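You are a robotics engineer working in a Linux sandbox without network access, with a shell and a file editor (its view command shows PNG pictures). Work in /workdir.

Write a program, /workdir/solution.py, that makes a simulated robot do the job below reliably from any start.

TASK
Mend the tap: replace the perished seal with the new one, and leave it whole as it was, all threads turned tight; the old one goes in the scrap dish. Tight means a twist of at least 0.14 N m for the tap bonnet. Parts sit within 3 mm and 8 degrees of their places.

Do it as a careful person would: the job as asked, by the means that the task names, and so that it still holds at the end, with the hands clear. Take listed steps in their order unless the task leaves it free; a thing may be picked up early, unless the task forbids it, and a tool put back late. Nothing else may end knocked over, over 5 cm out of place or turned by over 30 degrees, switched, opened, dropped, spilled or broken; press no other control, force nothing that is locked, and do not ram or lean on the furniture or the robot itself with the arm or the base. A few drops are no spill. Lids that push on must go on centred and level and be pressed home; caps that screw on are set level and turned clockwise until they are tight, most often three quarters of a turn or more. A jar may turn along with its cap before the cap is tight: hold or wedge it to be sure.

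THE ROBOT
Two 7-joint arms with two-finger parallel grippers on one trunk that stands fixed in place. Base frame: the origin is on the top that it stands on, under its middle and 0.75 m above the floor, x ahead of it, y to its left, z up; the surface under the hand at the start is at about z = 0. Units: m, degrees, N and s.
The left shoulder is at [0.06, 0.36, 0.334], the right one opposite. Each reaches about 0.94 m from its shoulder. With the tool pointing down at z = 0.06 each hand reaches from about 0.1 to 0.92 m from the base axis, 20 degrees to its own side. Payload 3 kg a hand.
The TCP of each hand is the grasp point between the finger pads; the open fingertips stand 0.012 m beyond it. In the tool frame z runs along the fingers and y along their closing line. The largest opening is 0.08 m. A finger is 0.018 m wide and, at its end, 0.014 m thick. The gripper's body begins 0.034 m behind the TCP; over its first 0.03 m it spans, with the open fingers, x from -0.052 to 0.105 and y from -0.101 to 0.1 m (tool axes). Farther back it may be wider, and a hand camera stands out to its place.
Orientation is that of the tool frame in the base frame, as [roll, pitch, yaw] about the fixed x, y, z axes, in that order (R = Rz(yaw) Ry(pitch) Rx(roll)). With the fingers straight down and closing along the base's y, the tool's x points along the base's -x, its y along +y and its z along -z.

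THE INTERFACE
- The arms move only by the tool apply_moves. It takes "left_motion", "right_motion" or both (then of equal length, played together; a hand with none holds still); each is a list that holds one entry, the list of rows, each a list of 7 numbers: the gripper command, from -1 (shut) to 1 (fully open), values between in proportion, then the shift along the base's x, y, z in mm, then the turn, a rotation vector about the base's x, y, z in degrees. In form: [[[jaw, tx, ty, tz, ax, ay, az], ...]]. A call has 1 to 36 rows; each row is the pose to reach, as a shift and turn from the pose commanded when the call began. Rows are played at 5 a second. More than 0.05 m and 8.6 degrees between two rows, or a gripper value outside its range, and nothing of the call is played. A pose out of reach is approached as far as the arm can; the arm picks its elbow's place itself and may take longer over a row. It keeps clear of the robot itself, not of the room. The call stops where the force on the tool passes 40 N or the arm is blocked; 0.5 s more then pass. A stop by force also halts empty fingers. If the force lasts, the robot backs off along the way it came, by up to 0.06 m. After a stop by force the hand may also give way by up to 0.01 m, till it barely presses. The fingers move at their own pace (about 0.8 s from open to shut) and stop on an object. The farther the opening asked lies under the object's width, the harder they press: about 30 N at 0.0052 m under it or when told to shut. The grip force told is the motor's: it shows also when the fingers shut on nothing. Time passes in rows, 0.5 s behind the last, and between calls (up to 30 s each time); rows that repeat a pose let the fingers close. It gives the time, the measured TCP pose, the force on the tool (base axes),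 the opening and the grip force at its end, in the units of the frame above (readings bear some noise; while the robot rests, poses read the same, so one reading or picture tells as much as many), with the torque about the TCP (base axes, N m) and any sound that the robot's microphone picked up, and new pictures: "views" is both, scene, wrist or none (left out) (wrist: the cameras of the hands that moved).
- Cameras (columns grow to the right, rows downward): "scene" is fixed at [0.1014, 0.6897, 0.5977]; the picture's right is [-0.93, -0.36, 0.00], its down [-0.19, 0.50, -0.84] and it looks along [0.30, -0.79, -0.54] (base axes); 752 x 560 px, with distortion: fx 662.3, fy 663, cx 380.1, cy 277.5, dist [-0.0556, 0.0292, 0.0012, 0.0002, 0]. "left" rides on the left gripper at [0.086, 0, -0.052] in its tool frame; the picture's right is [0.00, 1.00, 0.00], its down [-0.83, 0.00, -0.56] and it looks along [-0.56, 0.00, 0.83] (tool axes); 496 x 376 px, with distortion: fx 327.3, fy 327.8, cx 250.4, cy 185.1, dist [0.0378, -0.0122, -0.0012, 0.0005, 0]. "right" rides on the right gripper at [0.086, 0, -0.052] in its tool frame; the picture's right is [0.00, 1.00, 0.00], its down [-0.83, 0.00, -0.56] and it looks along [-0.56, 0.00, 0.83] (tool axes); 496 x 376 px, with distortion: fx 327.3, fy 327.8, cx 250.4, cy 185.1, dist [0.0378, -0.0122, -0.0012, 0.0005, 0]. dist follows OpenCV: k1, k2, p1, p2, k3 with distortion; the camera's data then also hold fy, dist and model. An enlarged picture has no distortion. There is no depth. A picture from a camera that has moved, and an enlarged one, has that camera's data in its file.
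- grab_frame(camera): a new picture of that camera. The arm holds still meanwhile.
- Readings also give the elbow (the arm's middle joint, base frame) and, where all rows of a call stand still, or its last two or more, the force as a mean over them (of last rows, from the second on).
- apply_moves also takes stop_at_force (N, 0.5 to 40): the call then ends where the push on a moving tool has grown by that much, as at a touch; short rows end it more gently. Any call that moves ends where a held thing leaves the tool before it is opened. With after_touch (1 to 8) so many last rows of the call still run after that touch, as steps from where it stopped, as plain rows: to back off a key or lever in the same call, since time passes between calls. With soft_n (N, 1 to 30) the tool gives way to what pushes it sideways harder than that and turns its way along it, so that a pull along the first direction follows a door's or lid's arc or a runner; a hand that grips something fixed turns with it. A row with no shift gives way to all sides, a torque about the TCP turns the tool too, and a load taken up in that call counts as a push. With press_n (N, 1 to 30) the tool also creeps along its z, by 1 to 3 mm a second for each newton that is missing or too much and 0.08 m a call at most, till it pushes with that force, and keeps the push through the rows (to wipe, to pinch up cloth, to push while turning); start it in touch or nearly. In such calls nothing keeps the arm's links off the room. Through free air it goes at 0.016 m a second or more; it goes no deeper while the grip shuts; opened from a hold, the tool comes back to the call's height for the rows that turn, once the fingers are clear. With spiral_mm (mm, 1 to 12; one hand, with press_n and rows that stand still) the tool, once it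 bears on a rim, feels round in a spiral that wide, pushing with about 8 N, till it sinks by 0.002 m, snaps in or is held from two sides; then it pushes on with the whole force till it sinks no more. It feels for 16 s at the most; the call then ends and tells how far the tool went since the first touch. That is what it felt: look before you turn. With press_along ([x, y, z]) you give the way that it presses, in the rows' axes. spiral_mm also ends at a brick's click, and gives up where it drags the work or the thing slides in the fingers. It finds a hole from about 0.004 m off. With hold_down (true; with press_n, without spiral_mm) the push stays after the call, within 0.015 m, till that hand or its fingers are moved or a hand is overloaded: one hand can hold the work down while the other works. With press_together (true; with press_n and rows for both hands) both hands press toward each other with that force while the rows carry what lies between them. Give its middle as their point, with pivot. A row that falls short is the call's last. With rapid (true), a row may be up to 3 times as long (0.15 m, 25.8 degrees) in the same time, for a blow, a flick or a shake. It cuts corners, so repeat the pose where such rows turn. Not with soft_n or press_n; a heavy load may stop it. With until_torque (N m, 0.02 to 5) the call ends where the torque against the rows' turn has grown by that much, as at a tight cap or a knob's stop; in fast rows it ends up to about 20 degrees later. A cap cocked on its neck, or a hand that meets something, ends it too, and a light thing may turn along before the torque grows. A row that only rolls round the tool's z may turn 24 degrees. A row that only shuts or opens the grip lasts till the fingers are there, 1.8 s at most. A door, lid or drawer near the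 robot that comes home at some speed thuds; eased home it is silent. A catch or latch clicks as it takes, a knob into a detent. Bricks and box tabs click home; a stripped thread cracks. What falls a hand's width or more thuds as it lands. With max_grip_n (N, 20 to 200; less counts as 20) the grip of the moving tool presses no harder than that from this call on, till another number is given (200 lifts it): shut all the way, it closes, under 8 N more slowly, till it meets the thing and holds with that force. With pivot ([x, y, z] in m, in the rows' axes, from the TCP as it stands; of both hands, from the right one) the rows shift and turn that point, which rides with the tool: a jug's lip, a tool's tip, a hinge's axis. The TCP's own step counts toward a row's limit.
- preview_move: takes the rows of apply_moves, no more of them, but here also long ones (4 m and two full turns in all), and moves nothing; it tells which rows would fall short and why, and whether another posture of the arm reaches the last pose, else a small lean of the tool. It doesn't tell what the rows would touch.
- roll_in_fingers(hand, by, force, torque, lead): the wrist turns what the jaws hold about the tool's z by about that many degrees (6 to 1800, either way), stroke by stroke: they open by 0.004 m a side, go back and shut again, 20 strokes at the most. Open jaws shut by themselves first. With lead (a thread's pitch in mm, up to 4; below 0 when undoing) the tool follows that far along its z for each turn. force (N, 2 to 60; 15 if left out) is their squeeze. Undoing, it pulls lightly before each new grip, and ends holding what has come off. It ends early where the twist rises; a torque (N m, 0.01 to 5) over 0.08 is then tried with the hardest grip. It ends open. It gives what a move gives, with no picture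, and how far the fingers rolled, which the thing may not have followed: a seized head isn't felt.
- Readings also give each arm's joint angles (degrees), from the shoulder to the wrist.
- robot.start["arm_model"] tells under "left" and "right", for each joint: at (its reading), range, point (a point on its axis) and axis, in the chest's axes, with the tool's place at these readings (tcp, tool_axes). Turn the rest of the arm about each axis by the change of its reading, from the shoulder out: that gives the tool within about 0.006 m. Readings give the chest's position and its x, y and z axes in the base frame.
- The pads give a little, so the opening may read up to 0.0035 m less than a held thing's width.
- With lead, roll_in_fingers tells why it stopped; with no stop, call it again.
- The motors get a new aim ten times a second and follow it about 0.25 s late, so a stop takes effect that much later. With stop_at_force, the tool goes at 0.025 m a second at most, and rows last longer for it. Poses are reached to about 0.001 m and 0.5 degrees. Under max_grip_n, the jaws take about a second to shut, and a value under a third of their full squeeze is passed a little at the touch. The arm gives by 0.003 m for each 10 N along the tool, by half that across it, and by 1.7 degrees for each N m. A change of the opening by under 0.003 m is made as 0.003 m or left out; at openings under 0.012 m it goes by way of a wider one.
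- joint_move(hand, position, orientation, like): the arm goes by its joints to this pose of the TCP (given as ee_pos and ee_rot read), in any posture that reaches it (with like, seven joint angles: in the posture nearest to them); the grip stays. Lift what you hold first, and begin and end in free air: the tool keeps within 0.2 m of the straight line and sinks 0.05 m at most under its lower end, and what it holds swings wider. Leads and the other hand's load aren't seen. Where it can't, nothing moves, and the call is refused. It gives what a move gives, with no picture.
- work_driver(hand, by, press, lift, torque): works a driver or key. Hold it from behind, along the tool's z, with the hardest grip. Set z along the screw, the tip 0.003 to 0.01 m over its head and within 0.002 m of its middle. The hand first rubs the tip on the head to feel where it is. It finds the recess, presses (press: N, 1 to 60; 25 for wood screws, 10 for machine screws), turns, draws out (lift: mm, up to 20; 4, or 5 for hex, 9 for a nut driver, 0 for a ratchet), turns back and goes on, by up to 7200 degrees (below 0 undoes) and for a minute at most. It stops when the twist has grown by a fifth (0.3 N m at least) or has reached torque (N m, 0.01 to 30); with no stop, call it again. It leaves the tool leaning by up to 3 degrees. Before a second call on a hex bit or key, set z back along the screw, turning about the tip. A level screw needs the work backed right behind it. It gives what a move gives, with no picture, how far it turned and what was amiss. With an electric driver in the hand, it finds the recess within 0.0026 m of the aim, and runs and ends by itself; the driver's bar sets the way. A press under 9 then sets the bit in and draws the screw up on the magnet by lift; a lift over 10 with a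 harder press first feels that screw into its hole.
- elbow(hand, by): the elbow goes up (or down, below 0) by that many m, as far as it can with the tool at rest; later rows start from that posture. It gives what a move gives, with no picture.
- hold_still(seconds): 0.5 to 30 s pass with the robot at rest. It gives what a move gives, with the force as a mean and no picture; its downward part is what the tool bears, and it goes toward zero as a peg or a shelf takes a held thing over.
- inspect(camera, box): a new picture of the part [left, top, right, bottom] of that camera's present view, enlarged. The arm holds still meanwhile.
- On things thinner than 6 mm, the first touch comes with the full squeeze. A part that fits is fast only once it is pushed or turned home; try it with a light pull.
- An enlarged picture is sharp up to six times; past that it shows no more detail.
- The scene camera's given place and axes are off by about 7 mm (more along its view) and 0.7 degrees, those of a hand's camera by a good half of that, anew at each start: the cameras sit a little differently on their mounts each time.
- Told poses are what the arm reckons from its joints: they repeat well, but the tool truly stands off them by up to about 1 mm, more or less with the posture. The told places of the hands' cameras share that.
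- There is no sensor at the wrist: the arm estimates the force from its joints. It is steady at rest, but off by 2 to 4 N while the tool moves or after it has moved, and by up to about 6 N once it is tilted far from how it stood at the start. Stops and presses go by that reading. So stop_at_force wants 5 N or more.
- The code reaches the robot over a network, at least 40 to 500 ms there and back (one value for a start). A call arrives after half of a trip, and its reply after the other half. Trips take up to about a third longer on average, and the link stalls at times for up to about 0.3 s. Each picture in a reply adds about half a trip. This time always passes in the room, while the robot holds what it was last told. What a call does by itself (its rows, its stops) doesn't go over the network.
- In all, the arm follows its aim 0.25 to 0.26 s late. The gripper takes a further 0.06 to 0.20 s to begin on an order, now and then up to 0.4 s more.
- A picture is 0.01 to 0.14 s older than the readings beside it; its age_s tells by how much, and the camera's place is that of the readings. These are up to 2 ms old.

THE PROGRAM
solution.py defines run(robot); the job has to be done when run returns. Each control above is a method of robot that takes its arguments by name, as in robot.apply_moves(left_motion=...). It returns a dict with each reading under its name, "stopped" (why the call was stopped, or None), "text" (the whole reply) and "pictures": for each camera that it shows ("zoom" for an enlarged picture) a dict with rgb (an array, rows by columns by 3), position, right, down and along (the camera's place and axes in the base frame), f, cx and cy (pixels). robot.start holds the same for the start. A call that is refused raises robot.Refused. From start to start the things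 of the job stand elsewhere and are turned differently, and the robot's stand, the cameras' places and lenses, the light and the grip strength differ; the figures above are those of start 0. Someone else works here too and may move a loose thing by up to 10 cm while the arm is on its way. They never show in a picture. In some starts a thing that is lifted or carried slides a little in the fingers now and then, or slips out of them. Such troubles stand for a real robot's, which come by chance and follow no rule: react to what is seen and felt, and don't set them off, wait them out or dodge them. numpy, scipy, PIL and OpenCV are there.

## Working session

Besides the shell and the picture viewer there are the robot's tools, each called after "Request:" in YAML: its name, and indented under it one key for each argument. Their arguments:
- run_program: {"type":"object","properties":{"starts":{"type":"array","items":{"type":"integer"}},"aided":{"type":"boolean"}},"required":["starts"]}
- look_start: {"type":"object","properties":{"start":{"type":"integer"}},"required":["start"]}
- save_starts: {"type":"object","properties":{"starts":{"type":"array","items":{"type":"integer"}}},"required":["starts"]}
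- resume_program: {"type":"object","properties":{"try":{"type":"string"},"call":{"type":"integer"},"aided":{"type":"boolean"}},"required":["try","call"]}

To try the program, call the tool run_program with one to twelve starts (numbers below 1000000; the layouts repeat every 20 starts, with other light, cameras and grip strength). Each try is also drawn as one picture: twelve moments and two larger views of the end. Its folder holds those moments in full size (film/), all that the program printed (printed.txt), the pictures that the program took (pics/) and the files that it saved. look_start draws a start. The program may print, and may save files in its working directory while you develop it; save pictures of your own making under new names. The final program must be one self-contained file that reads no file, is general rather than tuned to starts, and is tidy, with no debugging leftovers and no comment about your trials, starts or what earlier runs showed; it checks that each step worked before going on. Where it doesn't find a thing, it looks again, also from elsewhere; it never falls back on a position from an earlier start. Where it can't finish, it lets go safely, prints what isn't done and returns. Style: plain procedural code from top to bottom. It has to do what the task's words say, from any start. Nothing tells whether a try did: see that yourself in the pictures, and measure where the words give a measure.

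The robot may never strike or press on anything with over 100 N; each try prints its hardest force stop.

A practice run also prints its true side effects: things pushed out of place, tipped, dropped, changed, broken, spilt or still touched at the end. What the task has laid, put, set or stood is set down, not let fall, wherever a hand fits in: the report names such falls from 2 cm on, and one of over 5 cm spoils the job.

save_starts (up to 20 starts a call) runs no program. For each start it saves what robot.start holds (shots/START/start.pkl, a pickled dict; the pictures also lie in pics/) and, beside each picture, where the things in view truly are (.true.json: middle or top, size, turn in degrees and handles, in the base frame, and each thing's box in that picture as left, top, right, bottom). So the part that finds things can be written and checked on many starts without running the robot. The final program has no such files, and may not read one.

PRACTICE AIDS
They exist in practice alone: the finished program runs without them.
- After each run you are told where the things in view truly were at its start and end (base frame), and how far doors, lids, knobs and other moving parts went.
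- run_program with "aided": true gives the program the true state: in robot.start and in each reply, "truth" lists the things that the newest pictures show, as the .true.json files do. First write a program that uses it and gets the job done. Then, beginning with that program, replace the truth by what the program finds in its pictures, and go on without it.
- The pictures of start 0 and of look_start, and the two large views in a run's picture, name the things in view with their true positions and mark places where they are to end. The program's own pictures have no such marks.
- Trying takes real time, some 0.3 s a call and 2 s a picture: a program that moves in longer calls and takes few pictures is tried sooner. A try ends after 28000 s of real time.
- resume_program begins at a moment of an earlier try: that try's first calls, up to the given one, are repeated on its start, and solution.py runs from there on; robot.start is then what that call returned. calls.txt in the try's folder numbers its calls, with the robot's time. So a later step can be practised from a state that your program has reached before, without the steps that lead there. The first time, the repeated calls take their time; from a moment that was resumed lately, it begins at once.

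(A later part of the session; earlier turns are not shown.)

View /workdir/pics/m0.png

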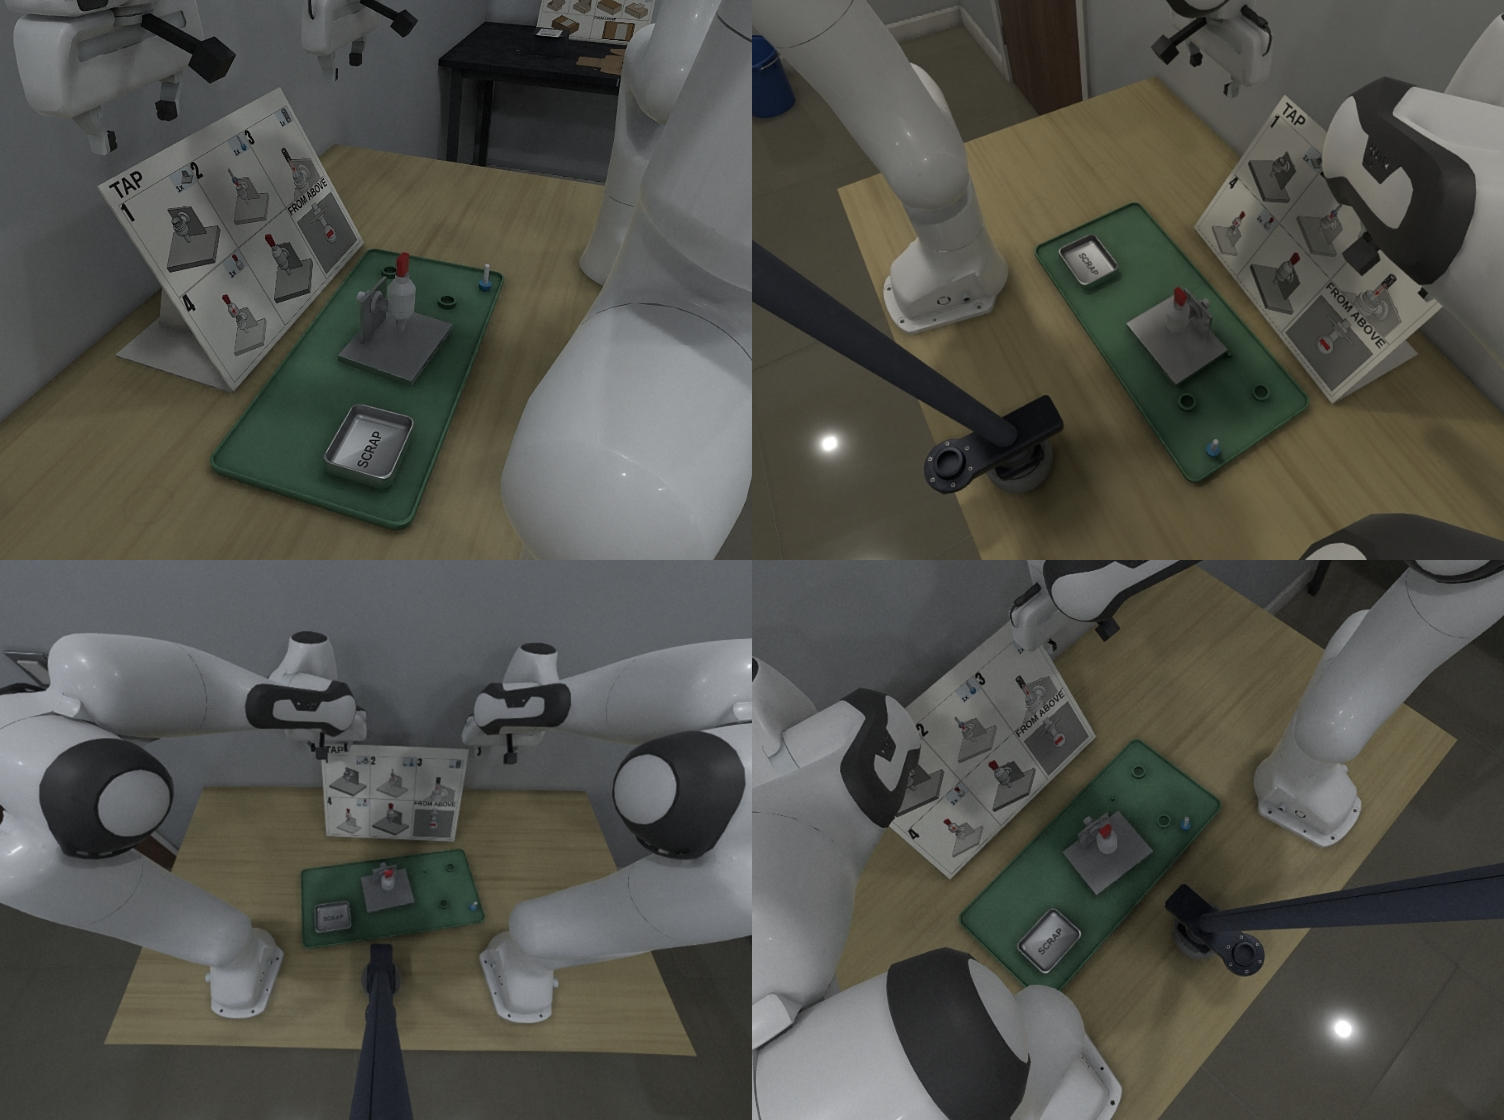

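View /workdir/pics/m4.png

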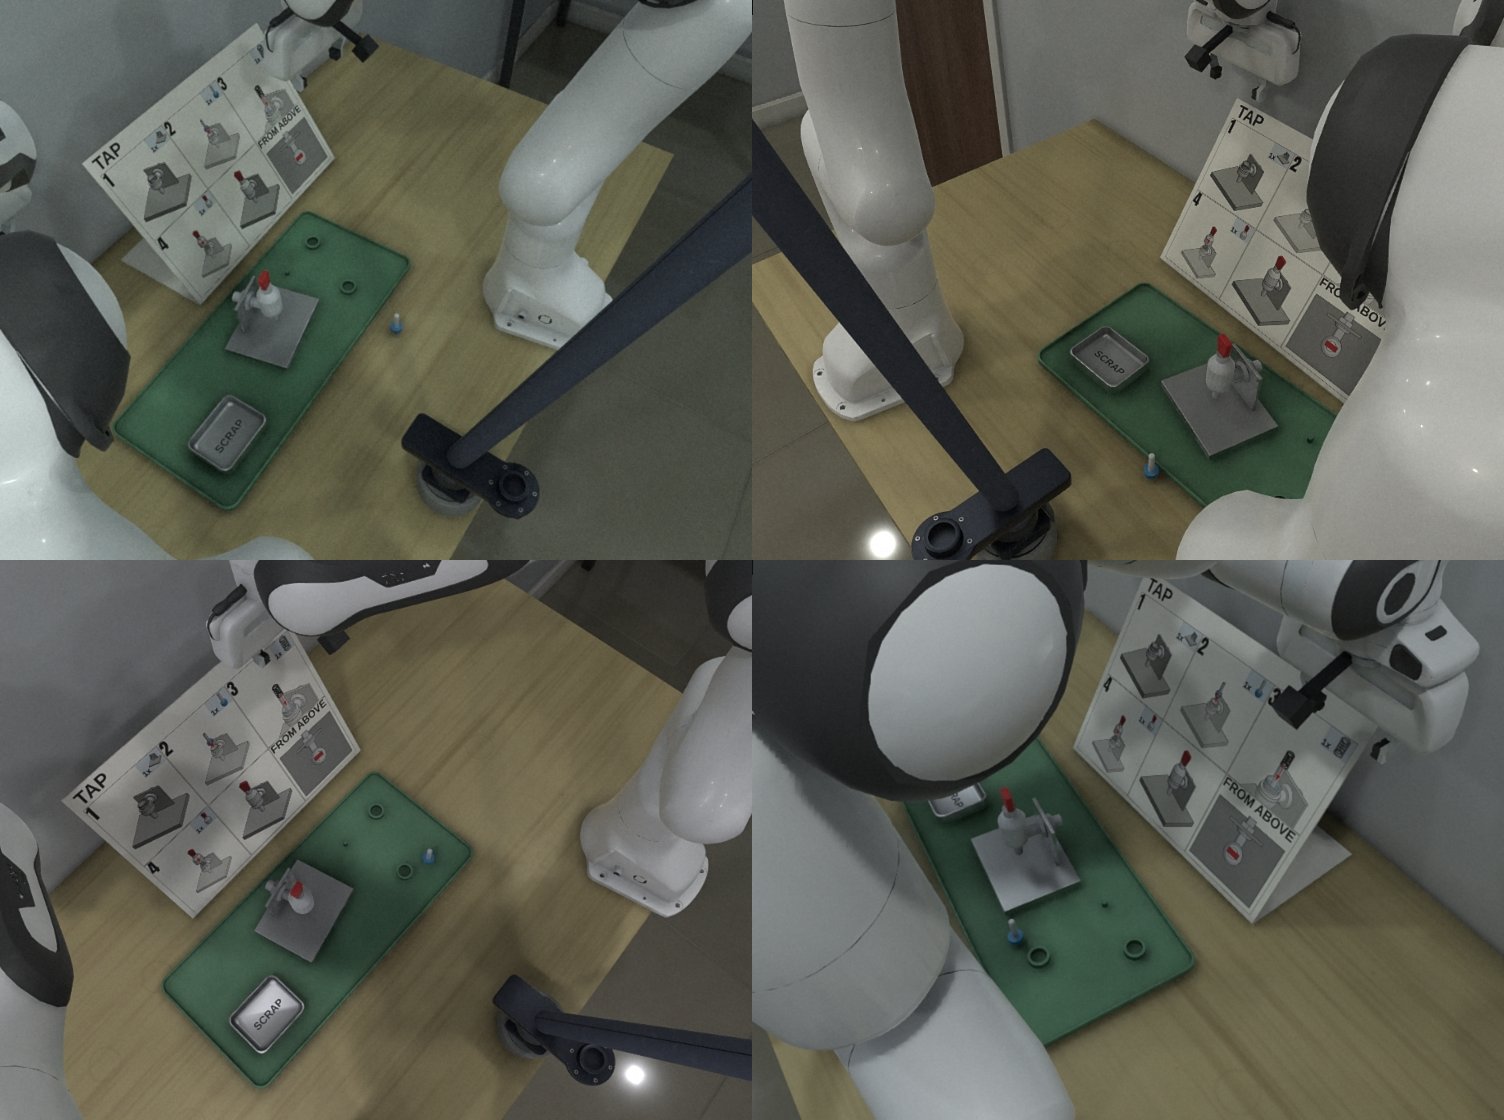

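View /workdir/pics/m8.png

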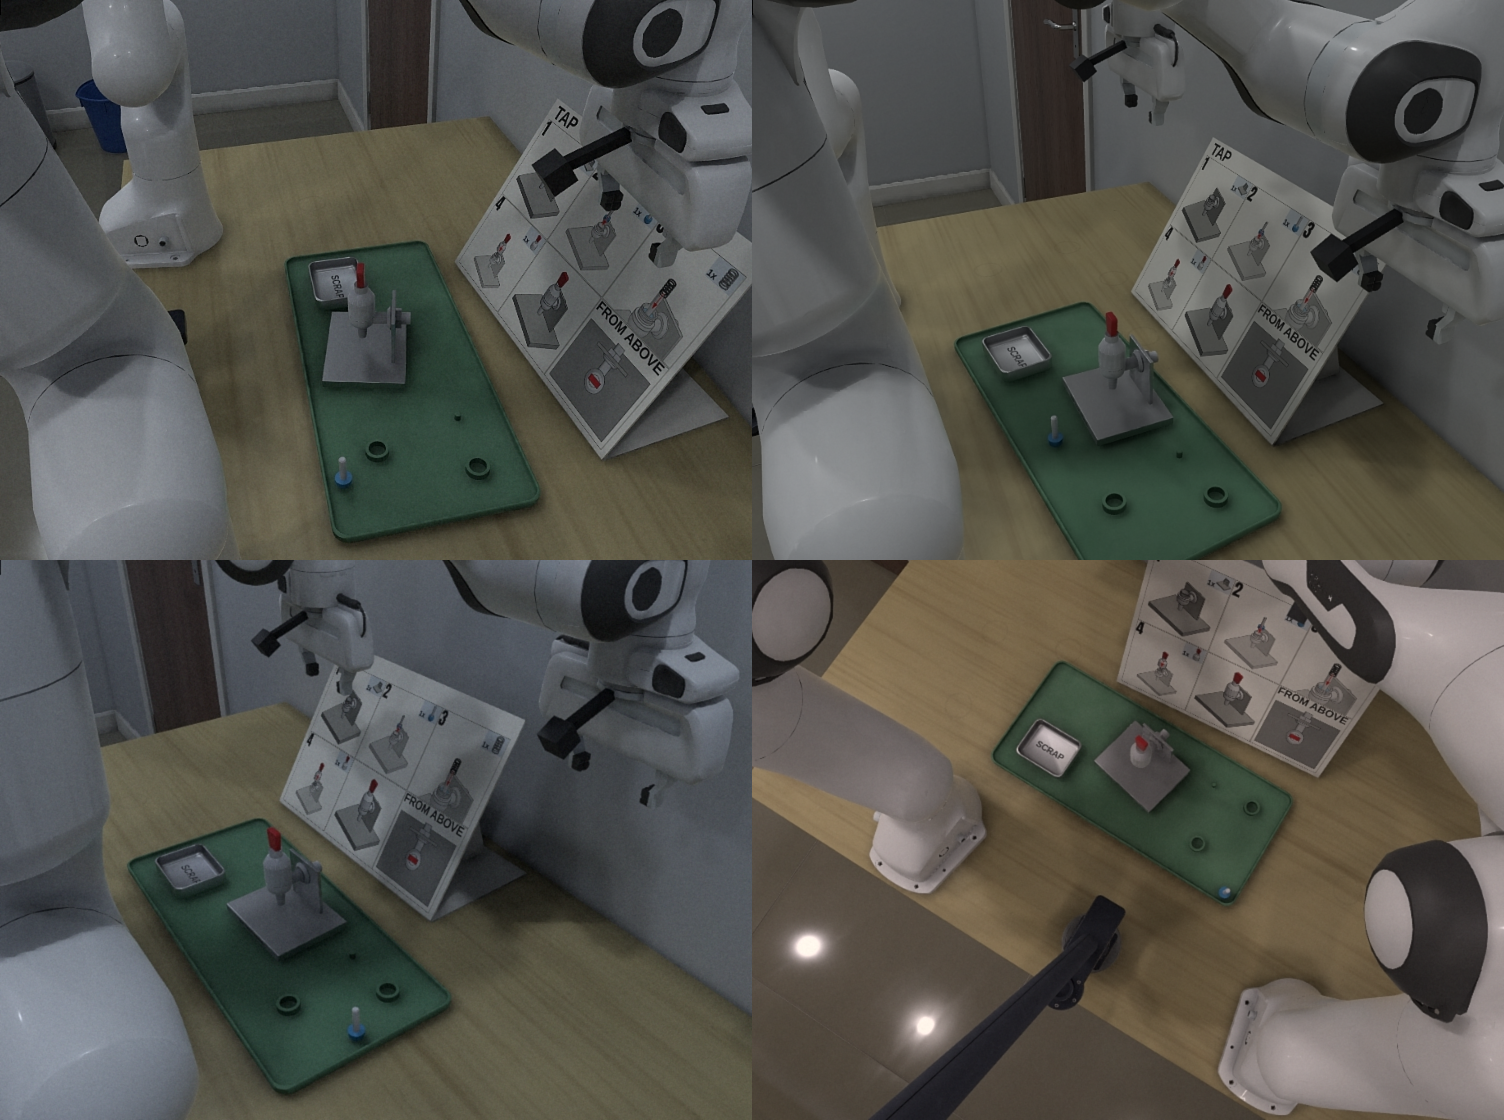

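View /workdir/pics/m12.png

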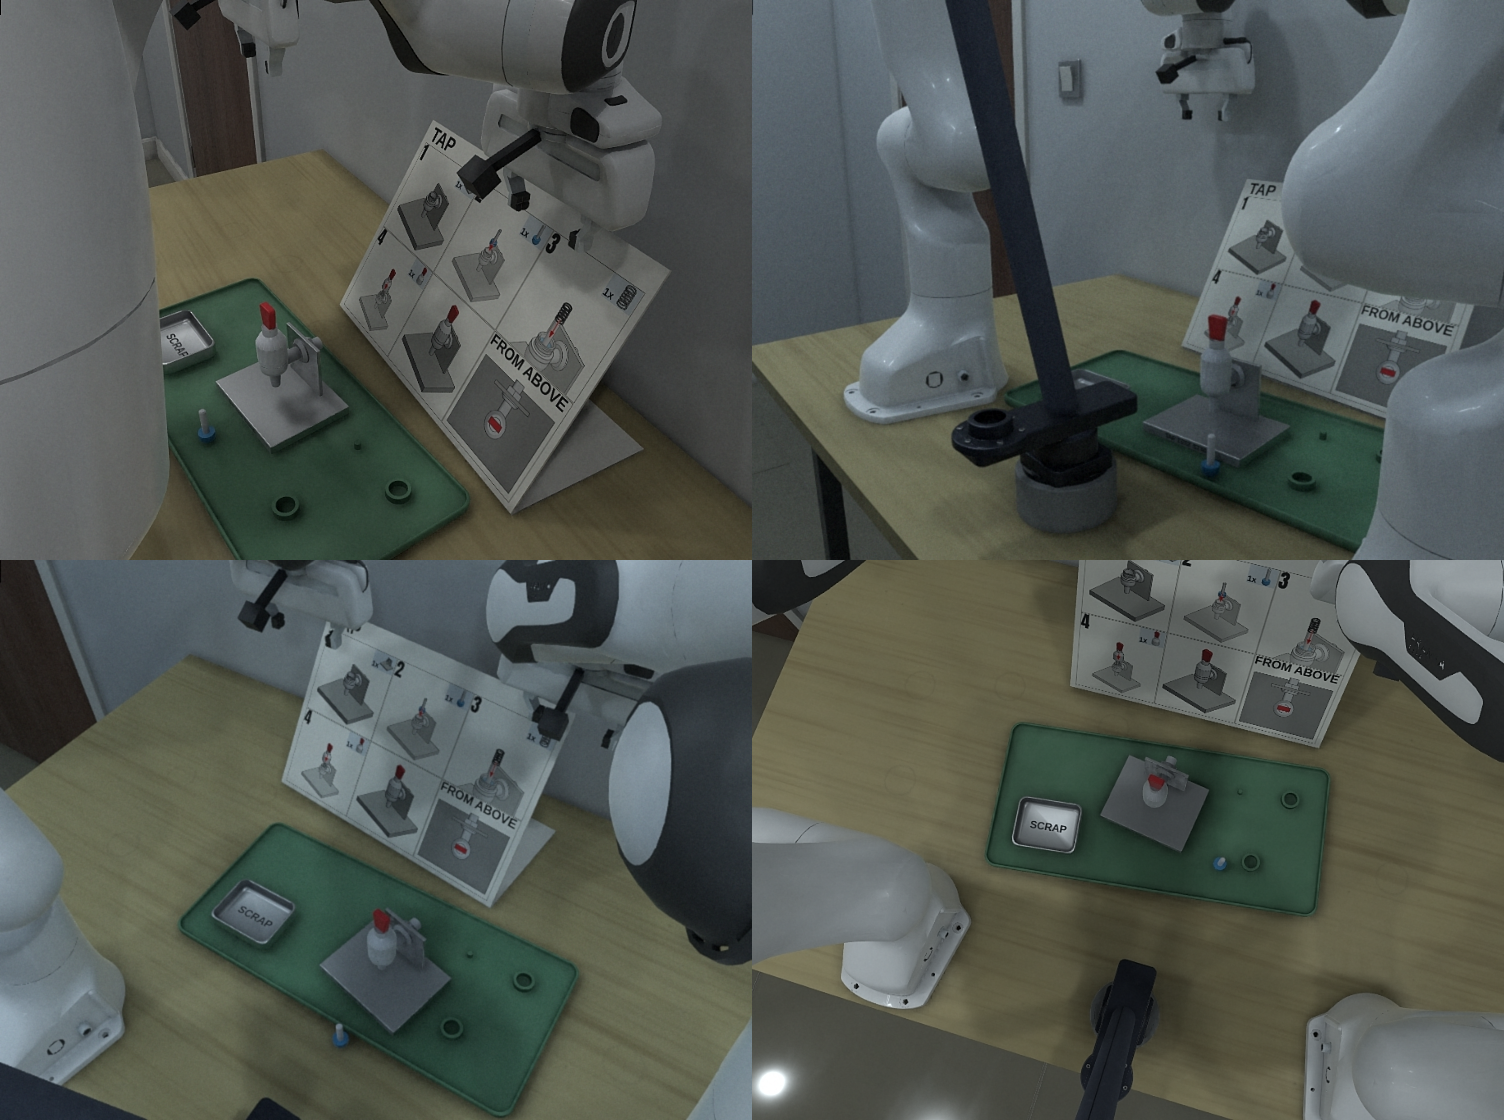

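View /workdir/pics/m16.png

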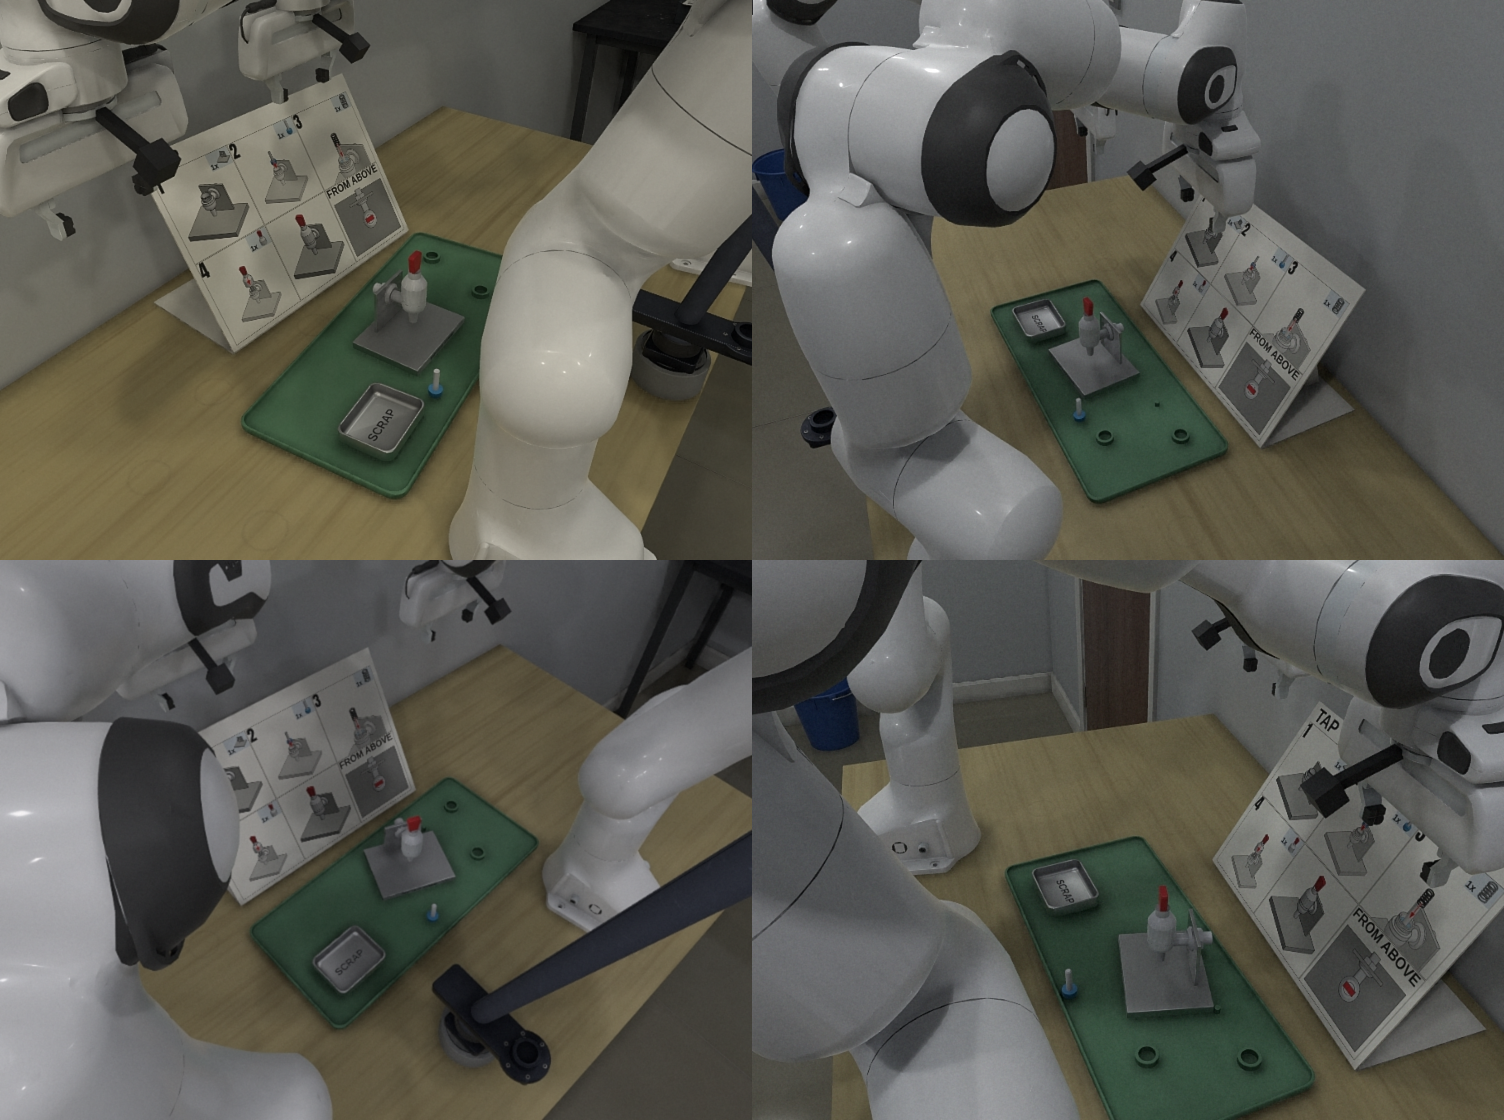

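```bash
mkdir -p /workdir/dev; cd /workdir; cat > dev/base.py <<'EOF'
import numpy as np, cv2, pickle
from scipy.spatial.transform import Rotation as Rot

DOWN = Rot.from_matrix([[-1,0,0],[0,1,0],[0,0,-1]])
S = {}

def down(yaw=0, pitch=0):
    return Rot.from_euler('z', yaw, degrees=True) * Rot.from_euler('y', pitch, degrees=True) * DOWN

def note(r):
    S['r'] = r
    return r

def pose(h):
    r = S['r']
    return np.array(r[h+'_ee_pos']), Rot.from_euler('xyz', r[h+'_ee_rot'], degrees=True)

def show(tag, h='right'):
    r = S['r']
    print(tag, 't', r['time'], r[h+'_ee_pos'], r[h+'_ee_rot'], 'F', r[h+'_ft_force'], 'T', r[h+'_wrist_torque'], 'open', r[h+'_opening'], 'g', r[h+'_grasp_force'], 'j', r[h+'_joint angles'], 'stop', r['stopped'])
    extra = [l for l in r['text'].split('\n') if not l.startswith(('left_','right_','chest','time'))]
    if extra: print('    ', [e[:600] for e in extra if not e.startswith('truth')])

def move(robot, h, p=None, R=None, jaw=None, step=0.04, rstep=8.0, views=None, hold=0, **kw):
    p0, R0 = pose(h)
    p = p0 if p is None else np.array(p, float)
    R = R0 if R is None else R
    if jaw is not None: S[h+'jaw'] = jaw
    jaw = S.get(h+'jaw', 1)
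    d = p - p0
    rv = (R * R0.inv()).as_rotvec(degrees=True)
    n = int(max(1, np.ceil(np.linalg.norm(d)/step), np.ceil(np.linalg.norm(rv)/rstep)))
    n = min(n, 36-hold)
    rows = [[jaw, *(d*1000*k/n), *(rv*k/n)] for k in range(1, n+1)]
    rows += [rows[-1]]*hold
    rows = [[float(x) for x in r] for r in rows]
    if views: kw['views'] = views
    return note(robot.apply_moves(**{h+'_motion': [rows]}, **kw))

def jawv(w): return w/0.04-1

def project(pic, P):
    d = np.asarray(P, float) - pic['position']
    z = d @ pic['along']; x = d @ pic['right']/z; y = d @ pic['down']/z
    if 'dist' in pic and pic['dist'] is not None:
        k1,k2,p1,p2,k3 = pic['dist']
        r2 = x*x+y*y; s = 1+k1*r2+k2*r2*r2+k3*r2**3
        x, y = x*s+2*p1*x*y+p2*(r2+2*x*x), y*s+p1*(r2+2*y*y)+2*p2*x*y
    return np.stack([pic['cx']+pic['f']*x, pic['cy']+pic.get('fy',pic['f'])*y], -1)

def zoom(robot, cam, pic, P, half):
    u, v = project(pic, P)
    H, W = pic['rgb'].shape[:2]
    hw = half; hh = half*H/W
    u = np.clip(u, hw, W-hw); v = np.clip(v, hh, H-hh)
    box = [int(u-hw), int(v-hh), int(u+hw), int(v+hh)]
    r = robot.inspect(camera=cam, box=box)
    z = r['pictures']['zoom']; z['box'] = box
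    return z

def keep(name, obj):
    pickle.dump(obj, open(name+'.pkl', 'wb'))

def truth(r):
    return {t['name']: t for t in r.get('truth', [])}
EOF
cat > dev/e1.py <<'EOF'
def run(robot):
    note(robot.start)
    print(robot.start['truth'])
    T = truth(robot.start)
    b = np.array(T['tap bonnet']['centre']); s = np.array(T['new seal']['centre'])
    r = move(robot, 'right', [0.40, -0.06, 0.34], down(0, -20), views='wrist'); show('leaf')
    pic = r['pictures']['right']
    for box in ([0,0,248,188],[248,0,496,188],[0,150,248,338],[124,150,372,338]):
        z = robot.inspect(camera='right', box=box)
    print({k:(v if k!='rgb' else v.shape) for k,v in z['pictures']['zoom'].items()}, z.keys())
    print(z['text'][:1500])
    r = move(robot, 'right', [0.30, -0.08, 0.36], down(0, 15), views='wrist'); show('over')
    keep('over', r['pictures'])
    r = move(robot, 'right', b+[0,0,0.075], down(0), views='both'); show('tap')
    keep('tap', r['pictures'])
    zoom(robot, 'right', r['pictures']['right'], b, 100)
    r = move(robot, 'right', b+[0,-0.06,0.06], down(90,-35), views='both'); show('tap side')
    zoom(robot, 'right', r['pictures']['right'], b-[0,0,0.02], 180)
    r = move(robot, 'right', s+[0,0,0.09], down(30), views='wrist'); show('seal')
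    zoom(robot, 'right', r['pictures']['right'], s, 70)
    r = move(robot, 'right', [0.37,-0.17,0.14], down(30), views='wrist'); show('rings')
    keep('rings', r['pictures'])
    print(r['truth'])
EOF
cat dev/base.py dev/e1.py > solution.py
```

```text
(no output)
```

Request:
run_program:
  starts: [0]
  aided: true

```text
start 0: the program ran to its end; ended at 13 s after 13 calls; force stops 0; side effects: none; picture: runs/002_start0/film.png
truly, at the start (base frame, m): tap stand middle [0.346, -0.018, 0.049], turned -97.0 degrees; new seal middle [0.262, -0.203, 0.028], turned -134.0 degrees; tap bonnet middle [0.339, -0.017, 0.117], turned -97.0 degrees; tap scrap top [0.306, 0.179, 0.009], turned -89.0 degrees; tap leaflet middle [0.598, -0.063, 0.133], turned -91.0 degrees; tap kit tray middle [0.354, 0.01, 0.007], turned -89.0 degrees; scrap dish middle [0.306, 0.179, 0.016], turned -89.0 degrees
truly, at the end (base frame, m): tap stand middle [0.346, -0.018, 0.049], turned -97.0 degrees; new seal middle [0.262, -0.203, 0.028], turned -134.0 degrees; tap bonnet middle [0.339, -0.017, 0.117], turned -97.0 degrees; tap scrap top [0.306, 0.179, 0.009], turned -89.0 degrees; tap kit tray middle [0.354, 0.01, 0.007], turned -89.0 degrees; tap leaflet middle [0.598, -0.063, 0.133], turned -91.0 degrees; scrap dish middle [0.306, 0.179, 0.016], turned -89.0 degrees
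nd cy of its own
over t 3.8 [0.3006, -0.0792, 0.3608] [179.7, -14.8, -179.5] F [-0.1, 0.2, 0.7] T [0.0, -0.13, 0.08] open 0.08 g 0.0 j [26.0, -27.3, 16.0, 139.2, 17.0, 79.4, 34.1] stop None
     ["right joints allow a turn about the tool's z of: [120.0, -310.0]"]
tap t 5.4 [0.3389, -0.0178, 0.1913] [-179.9, -0.4, 179.9] F [-1.0, -0.9, 0.2] T [-0.02, -0.27, 0.09] open 0.08 g 0.0 j [23.3, -5.1, 27.9, 147.4, 4.2, 37.5, 47.8] stop None
     ["right joints allow a turn about the tool's z of: [70.0, -260.0]"]
tap side t 8.6 [0.3392, -0.0772, 0.1774] [179.8, 35.2, -90.1] F [-0.6, 1.7, 0.2] T [-0.3, -0.21, 0.04] open 0.08 g 0.0 j [56.9, -11.9, -12.5, 161.2, 78.6, 22.5, -118.5] stop None
     ["right joints allow a turn about the tool's z of: [230.0, -90.0]"]
seal t 11.7 [0.2677, -0.1952, 0.1203] [179.2, 1.8, -147.1] F [-0.7, 1.4, 1.1] T [-0.1, -0.12, 0.08] open 0.08 g 0.0 j [-18.3, -80.6, 89.6, 173.8, 90.4, 80.0, -45.3] stop None
     ['right hand out of reach, approached as far as the arm can: row 9 (row 9: joint 4 at its end (1 is at the shoulder); short by 0.01 m and 4.0 degrees)', "right joints allow a turn about the tool's z of: [160.0, -160.0]"]
rings t 12.8 [0.3074, -0.1853, 0.1287] [179.3, 0.8, -147.9] F [-1.8, 0.9, 0.6] T [-0.07, -0.22, 0.09] open 0.08 g 0.1 j [-30.6, -80.5, 88.2, 166.5, 87.1, 81.2, -49.3] stop None
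     ["right hand out of reach, approached as far as the arm can: row 2 (row 2: the arm would meet the robot's body; short by 0.03 m and 1.0 degrees)", "right joints allow a turn about the tool's z of: [160.0, -160.0]"]
[{'name': 'tap stand', 'centre': [0.346, -0.018, 0.049], 'size': [0.14, 0.115, 0.088], 'yaw': -97.0, 'tilt': 0, 'foot_top_z': [0.005, 0.093]}, {'name': 'new seal', 'centre': [0.262, -0.203, 0.028], 'size': [0.02, 0.02, 0.046], 'yaw': -134.0, 'tilt': 0, 'foot_top_z': [0.005, 0.051]}, {'name': 'tap bonnet', 'centre': [0.339, -0.017, 0.117], 'size': [0.036, 0.036, 0.072], 'yaw': -97.0, 'tilt': 0, 'foot_top_z': [0.081, 0.153]}, {'name': 'tap scrap', 'top': [0.306, 0.179, 0.009], 'size': [0.094, 0.074], 'yaw': -89.0}, {'name': 'tap kit tray', 'centre': [0.354, 0.01, 0.007], 'size': [0.52, 0.24, 0.015], 'yaw': -89.0, 'tilt': 0, 'foot_top_z': [0.0, 0.015]}, {'name': 'tap leaflet', 'centre': [0.598, -0.063, 0.133], 'size': [0.42, 0.193, 0.265], 'yaw': -91.0, 'tilt': 0, 'foot_top_z': [0.0, 0.265]}, {'name': 'scrap dish', 'centre': [0.306, 0.179, 0.016], 'size': [0.1, 0.08, 0.022], 'yaw': -89.0, 'tilt': 0, 'foot_top_z': [0.005, 0.027]}]
```

```bash
cd /workdir/runs/002_start0; ls . pics film; head -c 4000 printed.txt | cut -c1-900; cat calls.txt | cut -c1-200
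```

```text
.:
calls.txt
film
film.png
over.pkl
pics
printed.txt
rings.pkl
solution.py
tap.pkl

film:
00_0s.png
01_0s.png
02_5s.png
03_5s.png
04_5s.png
05_5s.png
06_9s.png
07_9s.png
08_9s.png
09_9s.png
10_13s.png
11_13s.png

pics:
000_left.json
000_left.png
000_right.json
000_right.png
000_scene.json
000_scene.png
001_right.json
001_right.png
002_zoom.json
002_zoom.png
003_zoom.json
003_zoom.png
004_zoom.json
004_zoom.png
005_zoom.json
005_zoom.png
006_right.json
006_right.png
007_right.json
007_right.png
007_scene.json
007_scene.png
008_zoom.json
008_zoom.png
009_right.json
009_right.png
009_scene.json
009_scene.png
010_zoom.json
010_zoom.png
011_right.json
011_right.png
012_zoom.json
012_zoom.png
013_right.json
013_right.png
[{'name': 'tap stand', 'centre': [0.346, -0.018, 0.049], 'size': [0.14, 0.115, 0.088], 'yaw': -97.0, 'tilt': 0, 'foot_top_z': [0.005, 0.093]}, {'name': 'new seal', 'centre': [0.262, -0.203, 0.028], 'size': [0.02, 0.02, 0.046], 'yaw': -134.0, 'tilt': 0, 'foot_top_z': [0.005, 0.051]}, {'name': 'tap bonnet', 'centre': [0.339, -0.017, 0.117], 'size': [0.036, 0.036, 0.072], 'yaw': -97.0, 'tilt': 0, 'foot_top_z': [0.081, 0.153]}, {'name': 'tap scrap', 'top': [0.306, 0.179, 0.009], 'size': [0.094, 0.074], 'yaw': -89.0}, {'name': 'tap leaflet', 'centre': [0.598, -0.063, 0.133], 'size': [0.42, 0.193, 0.265], 'yaw': -91.0, 'tilt': 0, 'foot_top_z': [0.0, 0.265]}, {'name': 'tap kit tray', 'centre': [0.354, 0.01, 0.007], 'size': [0.52, 0.24, 0.015], 'yaw': -89.0, 'tilt': 0, 'foot_top_z': [0.0, 0.015]}, {'name': 'scrap dish', 'centre': [0.306, 0.179, 0.016], 'size': [0.1, 0.08, 0.022], 'yaw': -89.0, '
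leaf t 1.8 [0.3995, -0.0602, 0.3398] [-180.0, 20.0, 179.7] F [-1.5, 0.0, 0.0] T [-0.06, -0.17, 0.12] open 0.08 g 0.1 j [17.2, -26.3, 27.1, 146.7, -3.0, 42.5, 45.6] stop None
     ["right joints allow a turn about the tool's z of: [110.0, -300.0]"]
{'position': array([ 0.2998, -0.0603,  0.361 ]), 'right': array([2.1e-03, 1.0e+00, 8.0e-04]), 'down': array([ 0.5877, -0.0018,  0.8091]), 'along': array([ 0.8091, -0.0012, -0.5877]), 'f': 657.3, 'cx': 252.8, 'cy': 70.3, 'age_s': 0.025, 'rgb': (375, 496, 3)} dict_keys(['stopped', 'text', '2.01 times; it has an f, cx and cy of its own', 'truth', 'pictures'])
2.01 times; it has an f, cx and cy of its own
over t 3.8 [0.3006, -0.0792, 0.3608] [179.7, -14.8, -179.5] F [-0.1, 0.2, 0.7] T [0.0, -0.13, 0.08] open 0.08 g 0.0 j [26.0, -27.3, 16.0, 139.2, 17.0, 79.4, 34.1] stop None
     ["right joints allow a turn about the tool's z of: [120.0, -310.0]"]
tap t 5.4 [0.3389, -0.0178, 0.1913] [-179.9, -0.4, 179.9] F [-1.0, -0.9, 0.2] T [-0.02, -0.27, 0.09] open 0.08 g 0.0 j [23.3, -5.1, 27.9, 147.4, 4.2, 37.5, 47.8] stop None
     ["right joints allow a turn about the tool's z of: [70.0, -260.0]"]
tap side t 8.6 [0.3392, -0.0772, 0.1774] [179.8, 35.2, -90.1] F [-0.6, 1.7, 0.2] T [-0.3, -0.21, 0.04] open 0.08 g 0.0 j [56.9, -11.9, -12.5, 161.2, 78.6, 22.5, -118.5] stop None
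     ["right joints allow a turn about the tool's z of: [230.0, -90.0]"]
seal t 11.7 [0.2677, -0.1952, 0.1203] [179.2, 1.8, -147.1] F [-0.7, 1.4, 1.1] T [-0.1, -0.12, 0.08] open 0.08 g 0.0 j [-18.3, -80.6, 89.6, 173.8, 90.4, 80.0, -45.3] stop None
     ['right hand out of reach, approached as far as the arm can: row 9 (row 9: joint 4 at its end (1 is at the shoulder); short by 0.01 m and 4.0 degrees)', "right joints allow a turn about the tool's z of: [160.0, -160.0]"]
rings t 12.8 [0.3074, -0.1853, 0.1287] [179.3, 0.8, -147.9] F [-1.8, 0.9, 0.6] T [-0.07, -0.22, 0.09] open 0.08 g 0.1 j [-30.6, -80.5, 88.2, 166.5, 87.1, 81.2, -49.3] stop None
     ["right hand out of reach, approached as far as the arm can: row 2 (row 2: the arm would meet the robot's body; short by 0.03 m and 1.0 degrees)", "right joints allow a turn about the tool's z of: [160.0, -160.0]"]
[{'name': 'tap stand', 'centre': [0.346, -0.018, 0.049], 'size': [0.14, 0.115, 0.088], 'yaw': -97.0, 'tilt': 0, 'foot_top_z': [0.005, 0.093]}, {'name': 'new seal', 'centre': [0.262, -0.203, 0.028], 'size': [0.02, 0.02, 0.046], 'yaw': -134.0, 'tilt': 0, 'foot_top_z': [0.005, 0.051]}, {'name': 'tap bonnet', 'centre': [0.339, -0.017, 0.117], 'size': [0.036, 0.036, 0.072], 'yaw': -97.0, 'tilt': 0, 'foot_top_z': [0.081, 0.153]}, {'name': 'tap scrap', 'top': [0.306, 0.179, 0.009], 'size': [0.094, 0.074], 'yaw': -89.0}, {'name': 'tap kit tray', 'centre': [0.354, 0.01, 0.007], 'size': [0.52, 0.24, 0.015], 'yaw': -89.0, 'tilt': 0, 'foot_top_z': [0.0, 0.015]}, {'name': 'tap leaflet', 'centre': [0.598, -0.063, 0.133], 'size': [0.42, 0.193, 0.265], 'yaw': -91.0, 'tilt': 0, 'foot_top_z': [0.0, 0.265]}, {'name': 'scrap dish', 'centre': [0.306, 0.179, 0.016], 'size':
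1 1.8 s apply_moves
2 1.9 s inspect
3 2.0 s inspect
4 2.1 s inspect
5 2.2 s inspect
6 3.8 s apply_moves
7 5.4 s apply_moves
8 5.6 s inspect
9 8.6 s apply_moves
10 8.8 s inspect
11 11.7 s apply_moves
12 11.8 s inspect
13 12.8 s apply_moves
```

View /workdir/runs/002_start0/film.png

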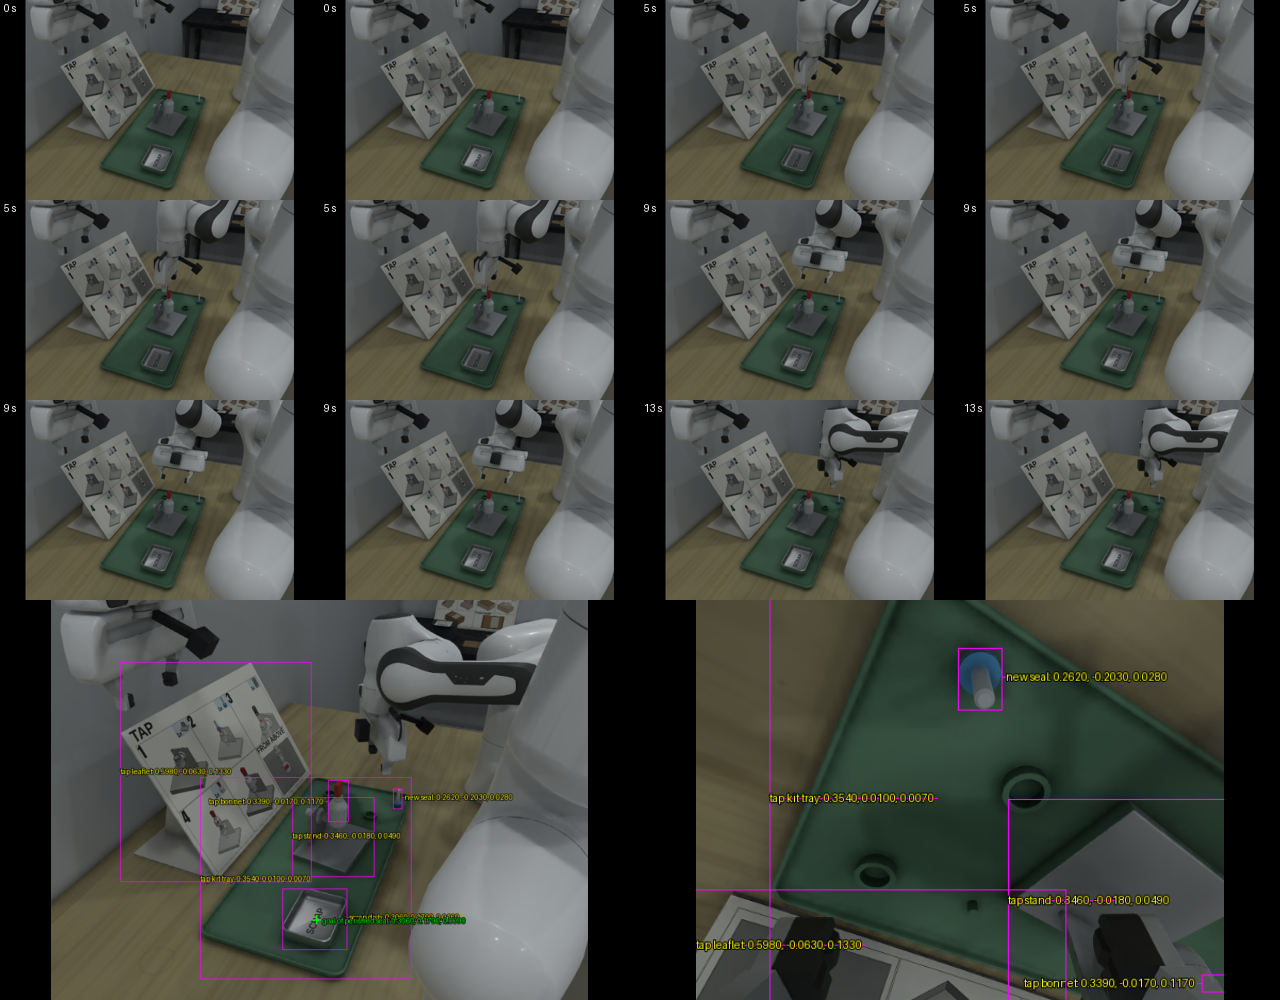

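```bash
cd /workdir; cat > dev/mont.py <<'EOF'
#!/usr/bin/env python3
import sys, cv2, numpy as np, os
args=sys.argv[1:]
out=args.pop(0); cols=3; rot=False; sc=1.0; gam=0.7
while args[0].startswith('-'):
    a=args.pop(0)
    if a=='-r': rot=True
    elif a.startswith('-c'): cols=int(a[2:])
    elif a.startswith('-s'): sc=float(a[2:])
    elif a.startswith('-g'): gam=float(a[2:])
ims=[]
W,H=int(496*sc),int(376*sc)
for f in args:
    im=cv2.imread(f)
    im=cv2.resize(im,(W,H),interpolation=cv2.INTER_AREA if im.shape[1]>W else cv2.INTER_CUBIC)
    if rot: im=im[::-1,::-1].copy()
    im=(255*(im/255.)**gam).astype(np.uint8)
    p=f.split('/')
    lab=(p[-3] if len(p)>2 and p[-2] in('pics','film') else '')+' '+p[-1]
    cv2.putText(im,lab,(3,13),0,0.42,(0,255,255),1)
    ims.append(im)
while len(ims)%cols: ims.append(np.zeros_like(ims[0]))
cv2.imwrite('/workdir/pics/'+out,np.vstack([np.hstack(ims[i:i+cols]) for i in range(0,len(ims),cols)]))
EOF
chmod +x dev/mont.py; cd runs/002_start0/pics; /workdir/dev/mont.py a1.png -r 001_right.png 004_zoom.png 005_zoom.png 006_right.png 007_right.png 008_zoom.png 009_right.png 010_zoom.png 012_zoom.png
```

```text
(no output)
```

View /workdir/pics/a1.png

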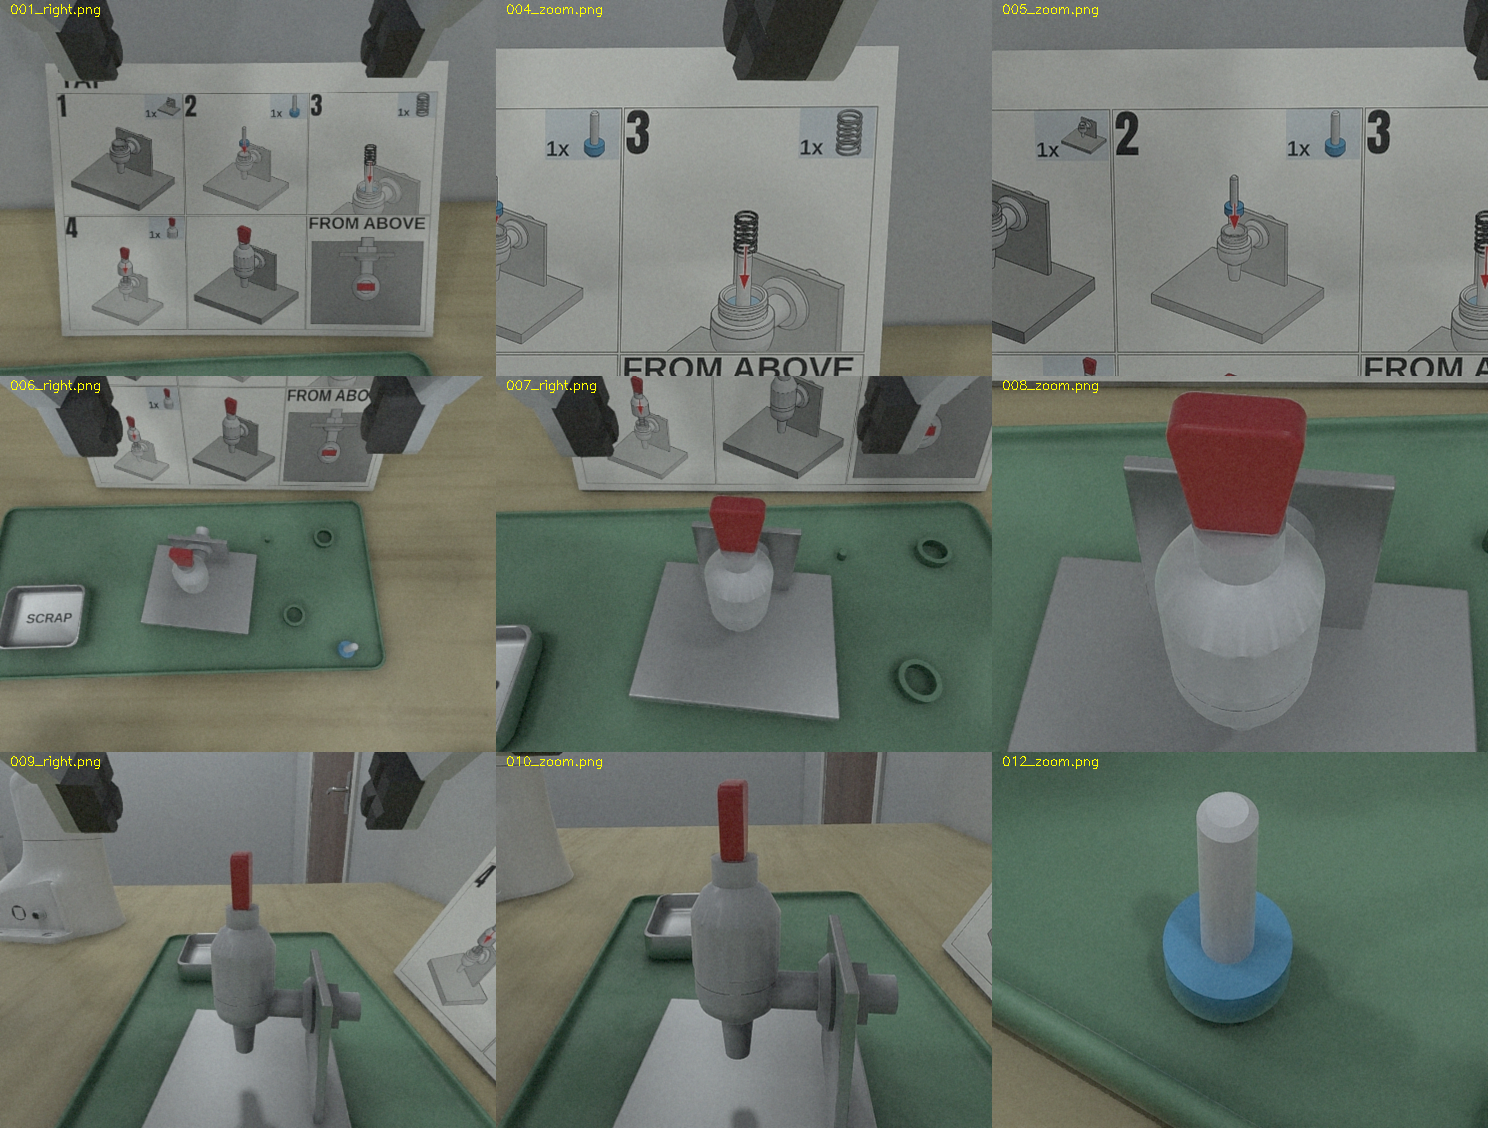

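```bash
cd /workdir; cat > dev/e2.py <<'EOF'
def tr(r):
    for t in r.get('truth', []):
        if t['name'] not in ('tap leaflet','tap kit tray','tap scrap','scrap dish','new seal'):
            print('      ', {k:v for k,v in t.items()})
def run(robot):
    note(robot.start)
    T = truth(robot.start)
    b = np.array(T['tap bonnet']['centre']); yaw = T['tap bonnet']['yaw']
    h='right'
    move(robot, 'left', [0.42,0.36,0.38])
    r = move(robot, h, [b[0], b[1], 0.30], down(0)); show('a')
    r = move(robot, h, [b[0], b[1], 0.20], down(yaw), jaw=jawv(0.04)); show('b')
    r = move(robot, h, [b[0], b[1], 0.20], down(yaw), views='wrist'); show('b')
    r = move(robot, h, [b[0], b[1], 0.140], down(yaw), step=0.015, hold=2); show('c')
    r = move(robot, h, jaw=-1, hold=3, max_grip_n=40, views='wrist'); show('grip'); tr(r)
    for s in range(4):
        for k in range(4):
            r = note(robot.apply_moves(right_motion=[[[-1,0,0,0,0,0,15*i] for i in (1,2,3,3,3)]], views='scene' if k%2 else 'none')); show('turn'); tr(r)
        r = note(robot.apply_moves(right_motion=[[[-1,0,0,i,0,0,0] for i in (1,2,3,3,3)]], stop_at_force=8, views='scene')); show('pull'); tr(r)
        r = note(robot.apply_moves(right_motion=[[[0,0,0,0,0,0,0]]*3])); show('open')
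        p,_=pose(h)
        r = note(robot.apply_moves(right_motion=[[[0,0,0,(0.141-p[2])*1000,0,0,-20*i] for i in range(1,10)]], views='scene')); show('back'); tr(r)
        r = note(robot.apply_moves(right_motion=[[[-1,0,0,0,0,0,0]]*3])); show('shut')
EOF
cat dev/base.py dev/e2.py > solution.py
```

```text
(no output)
```

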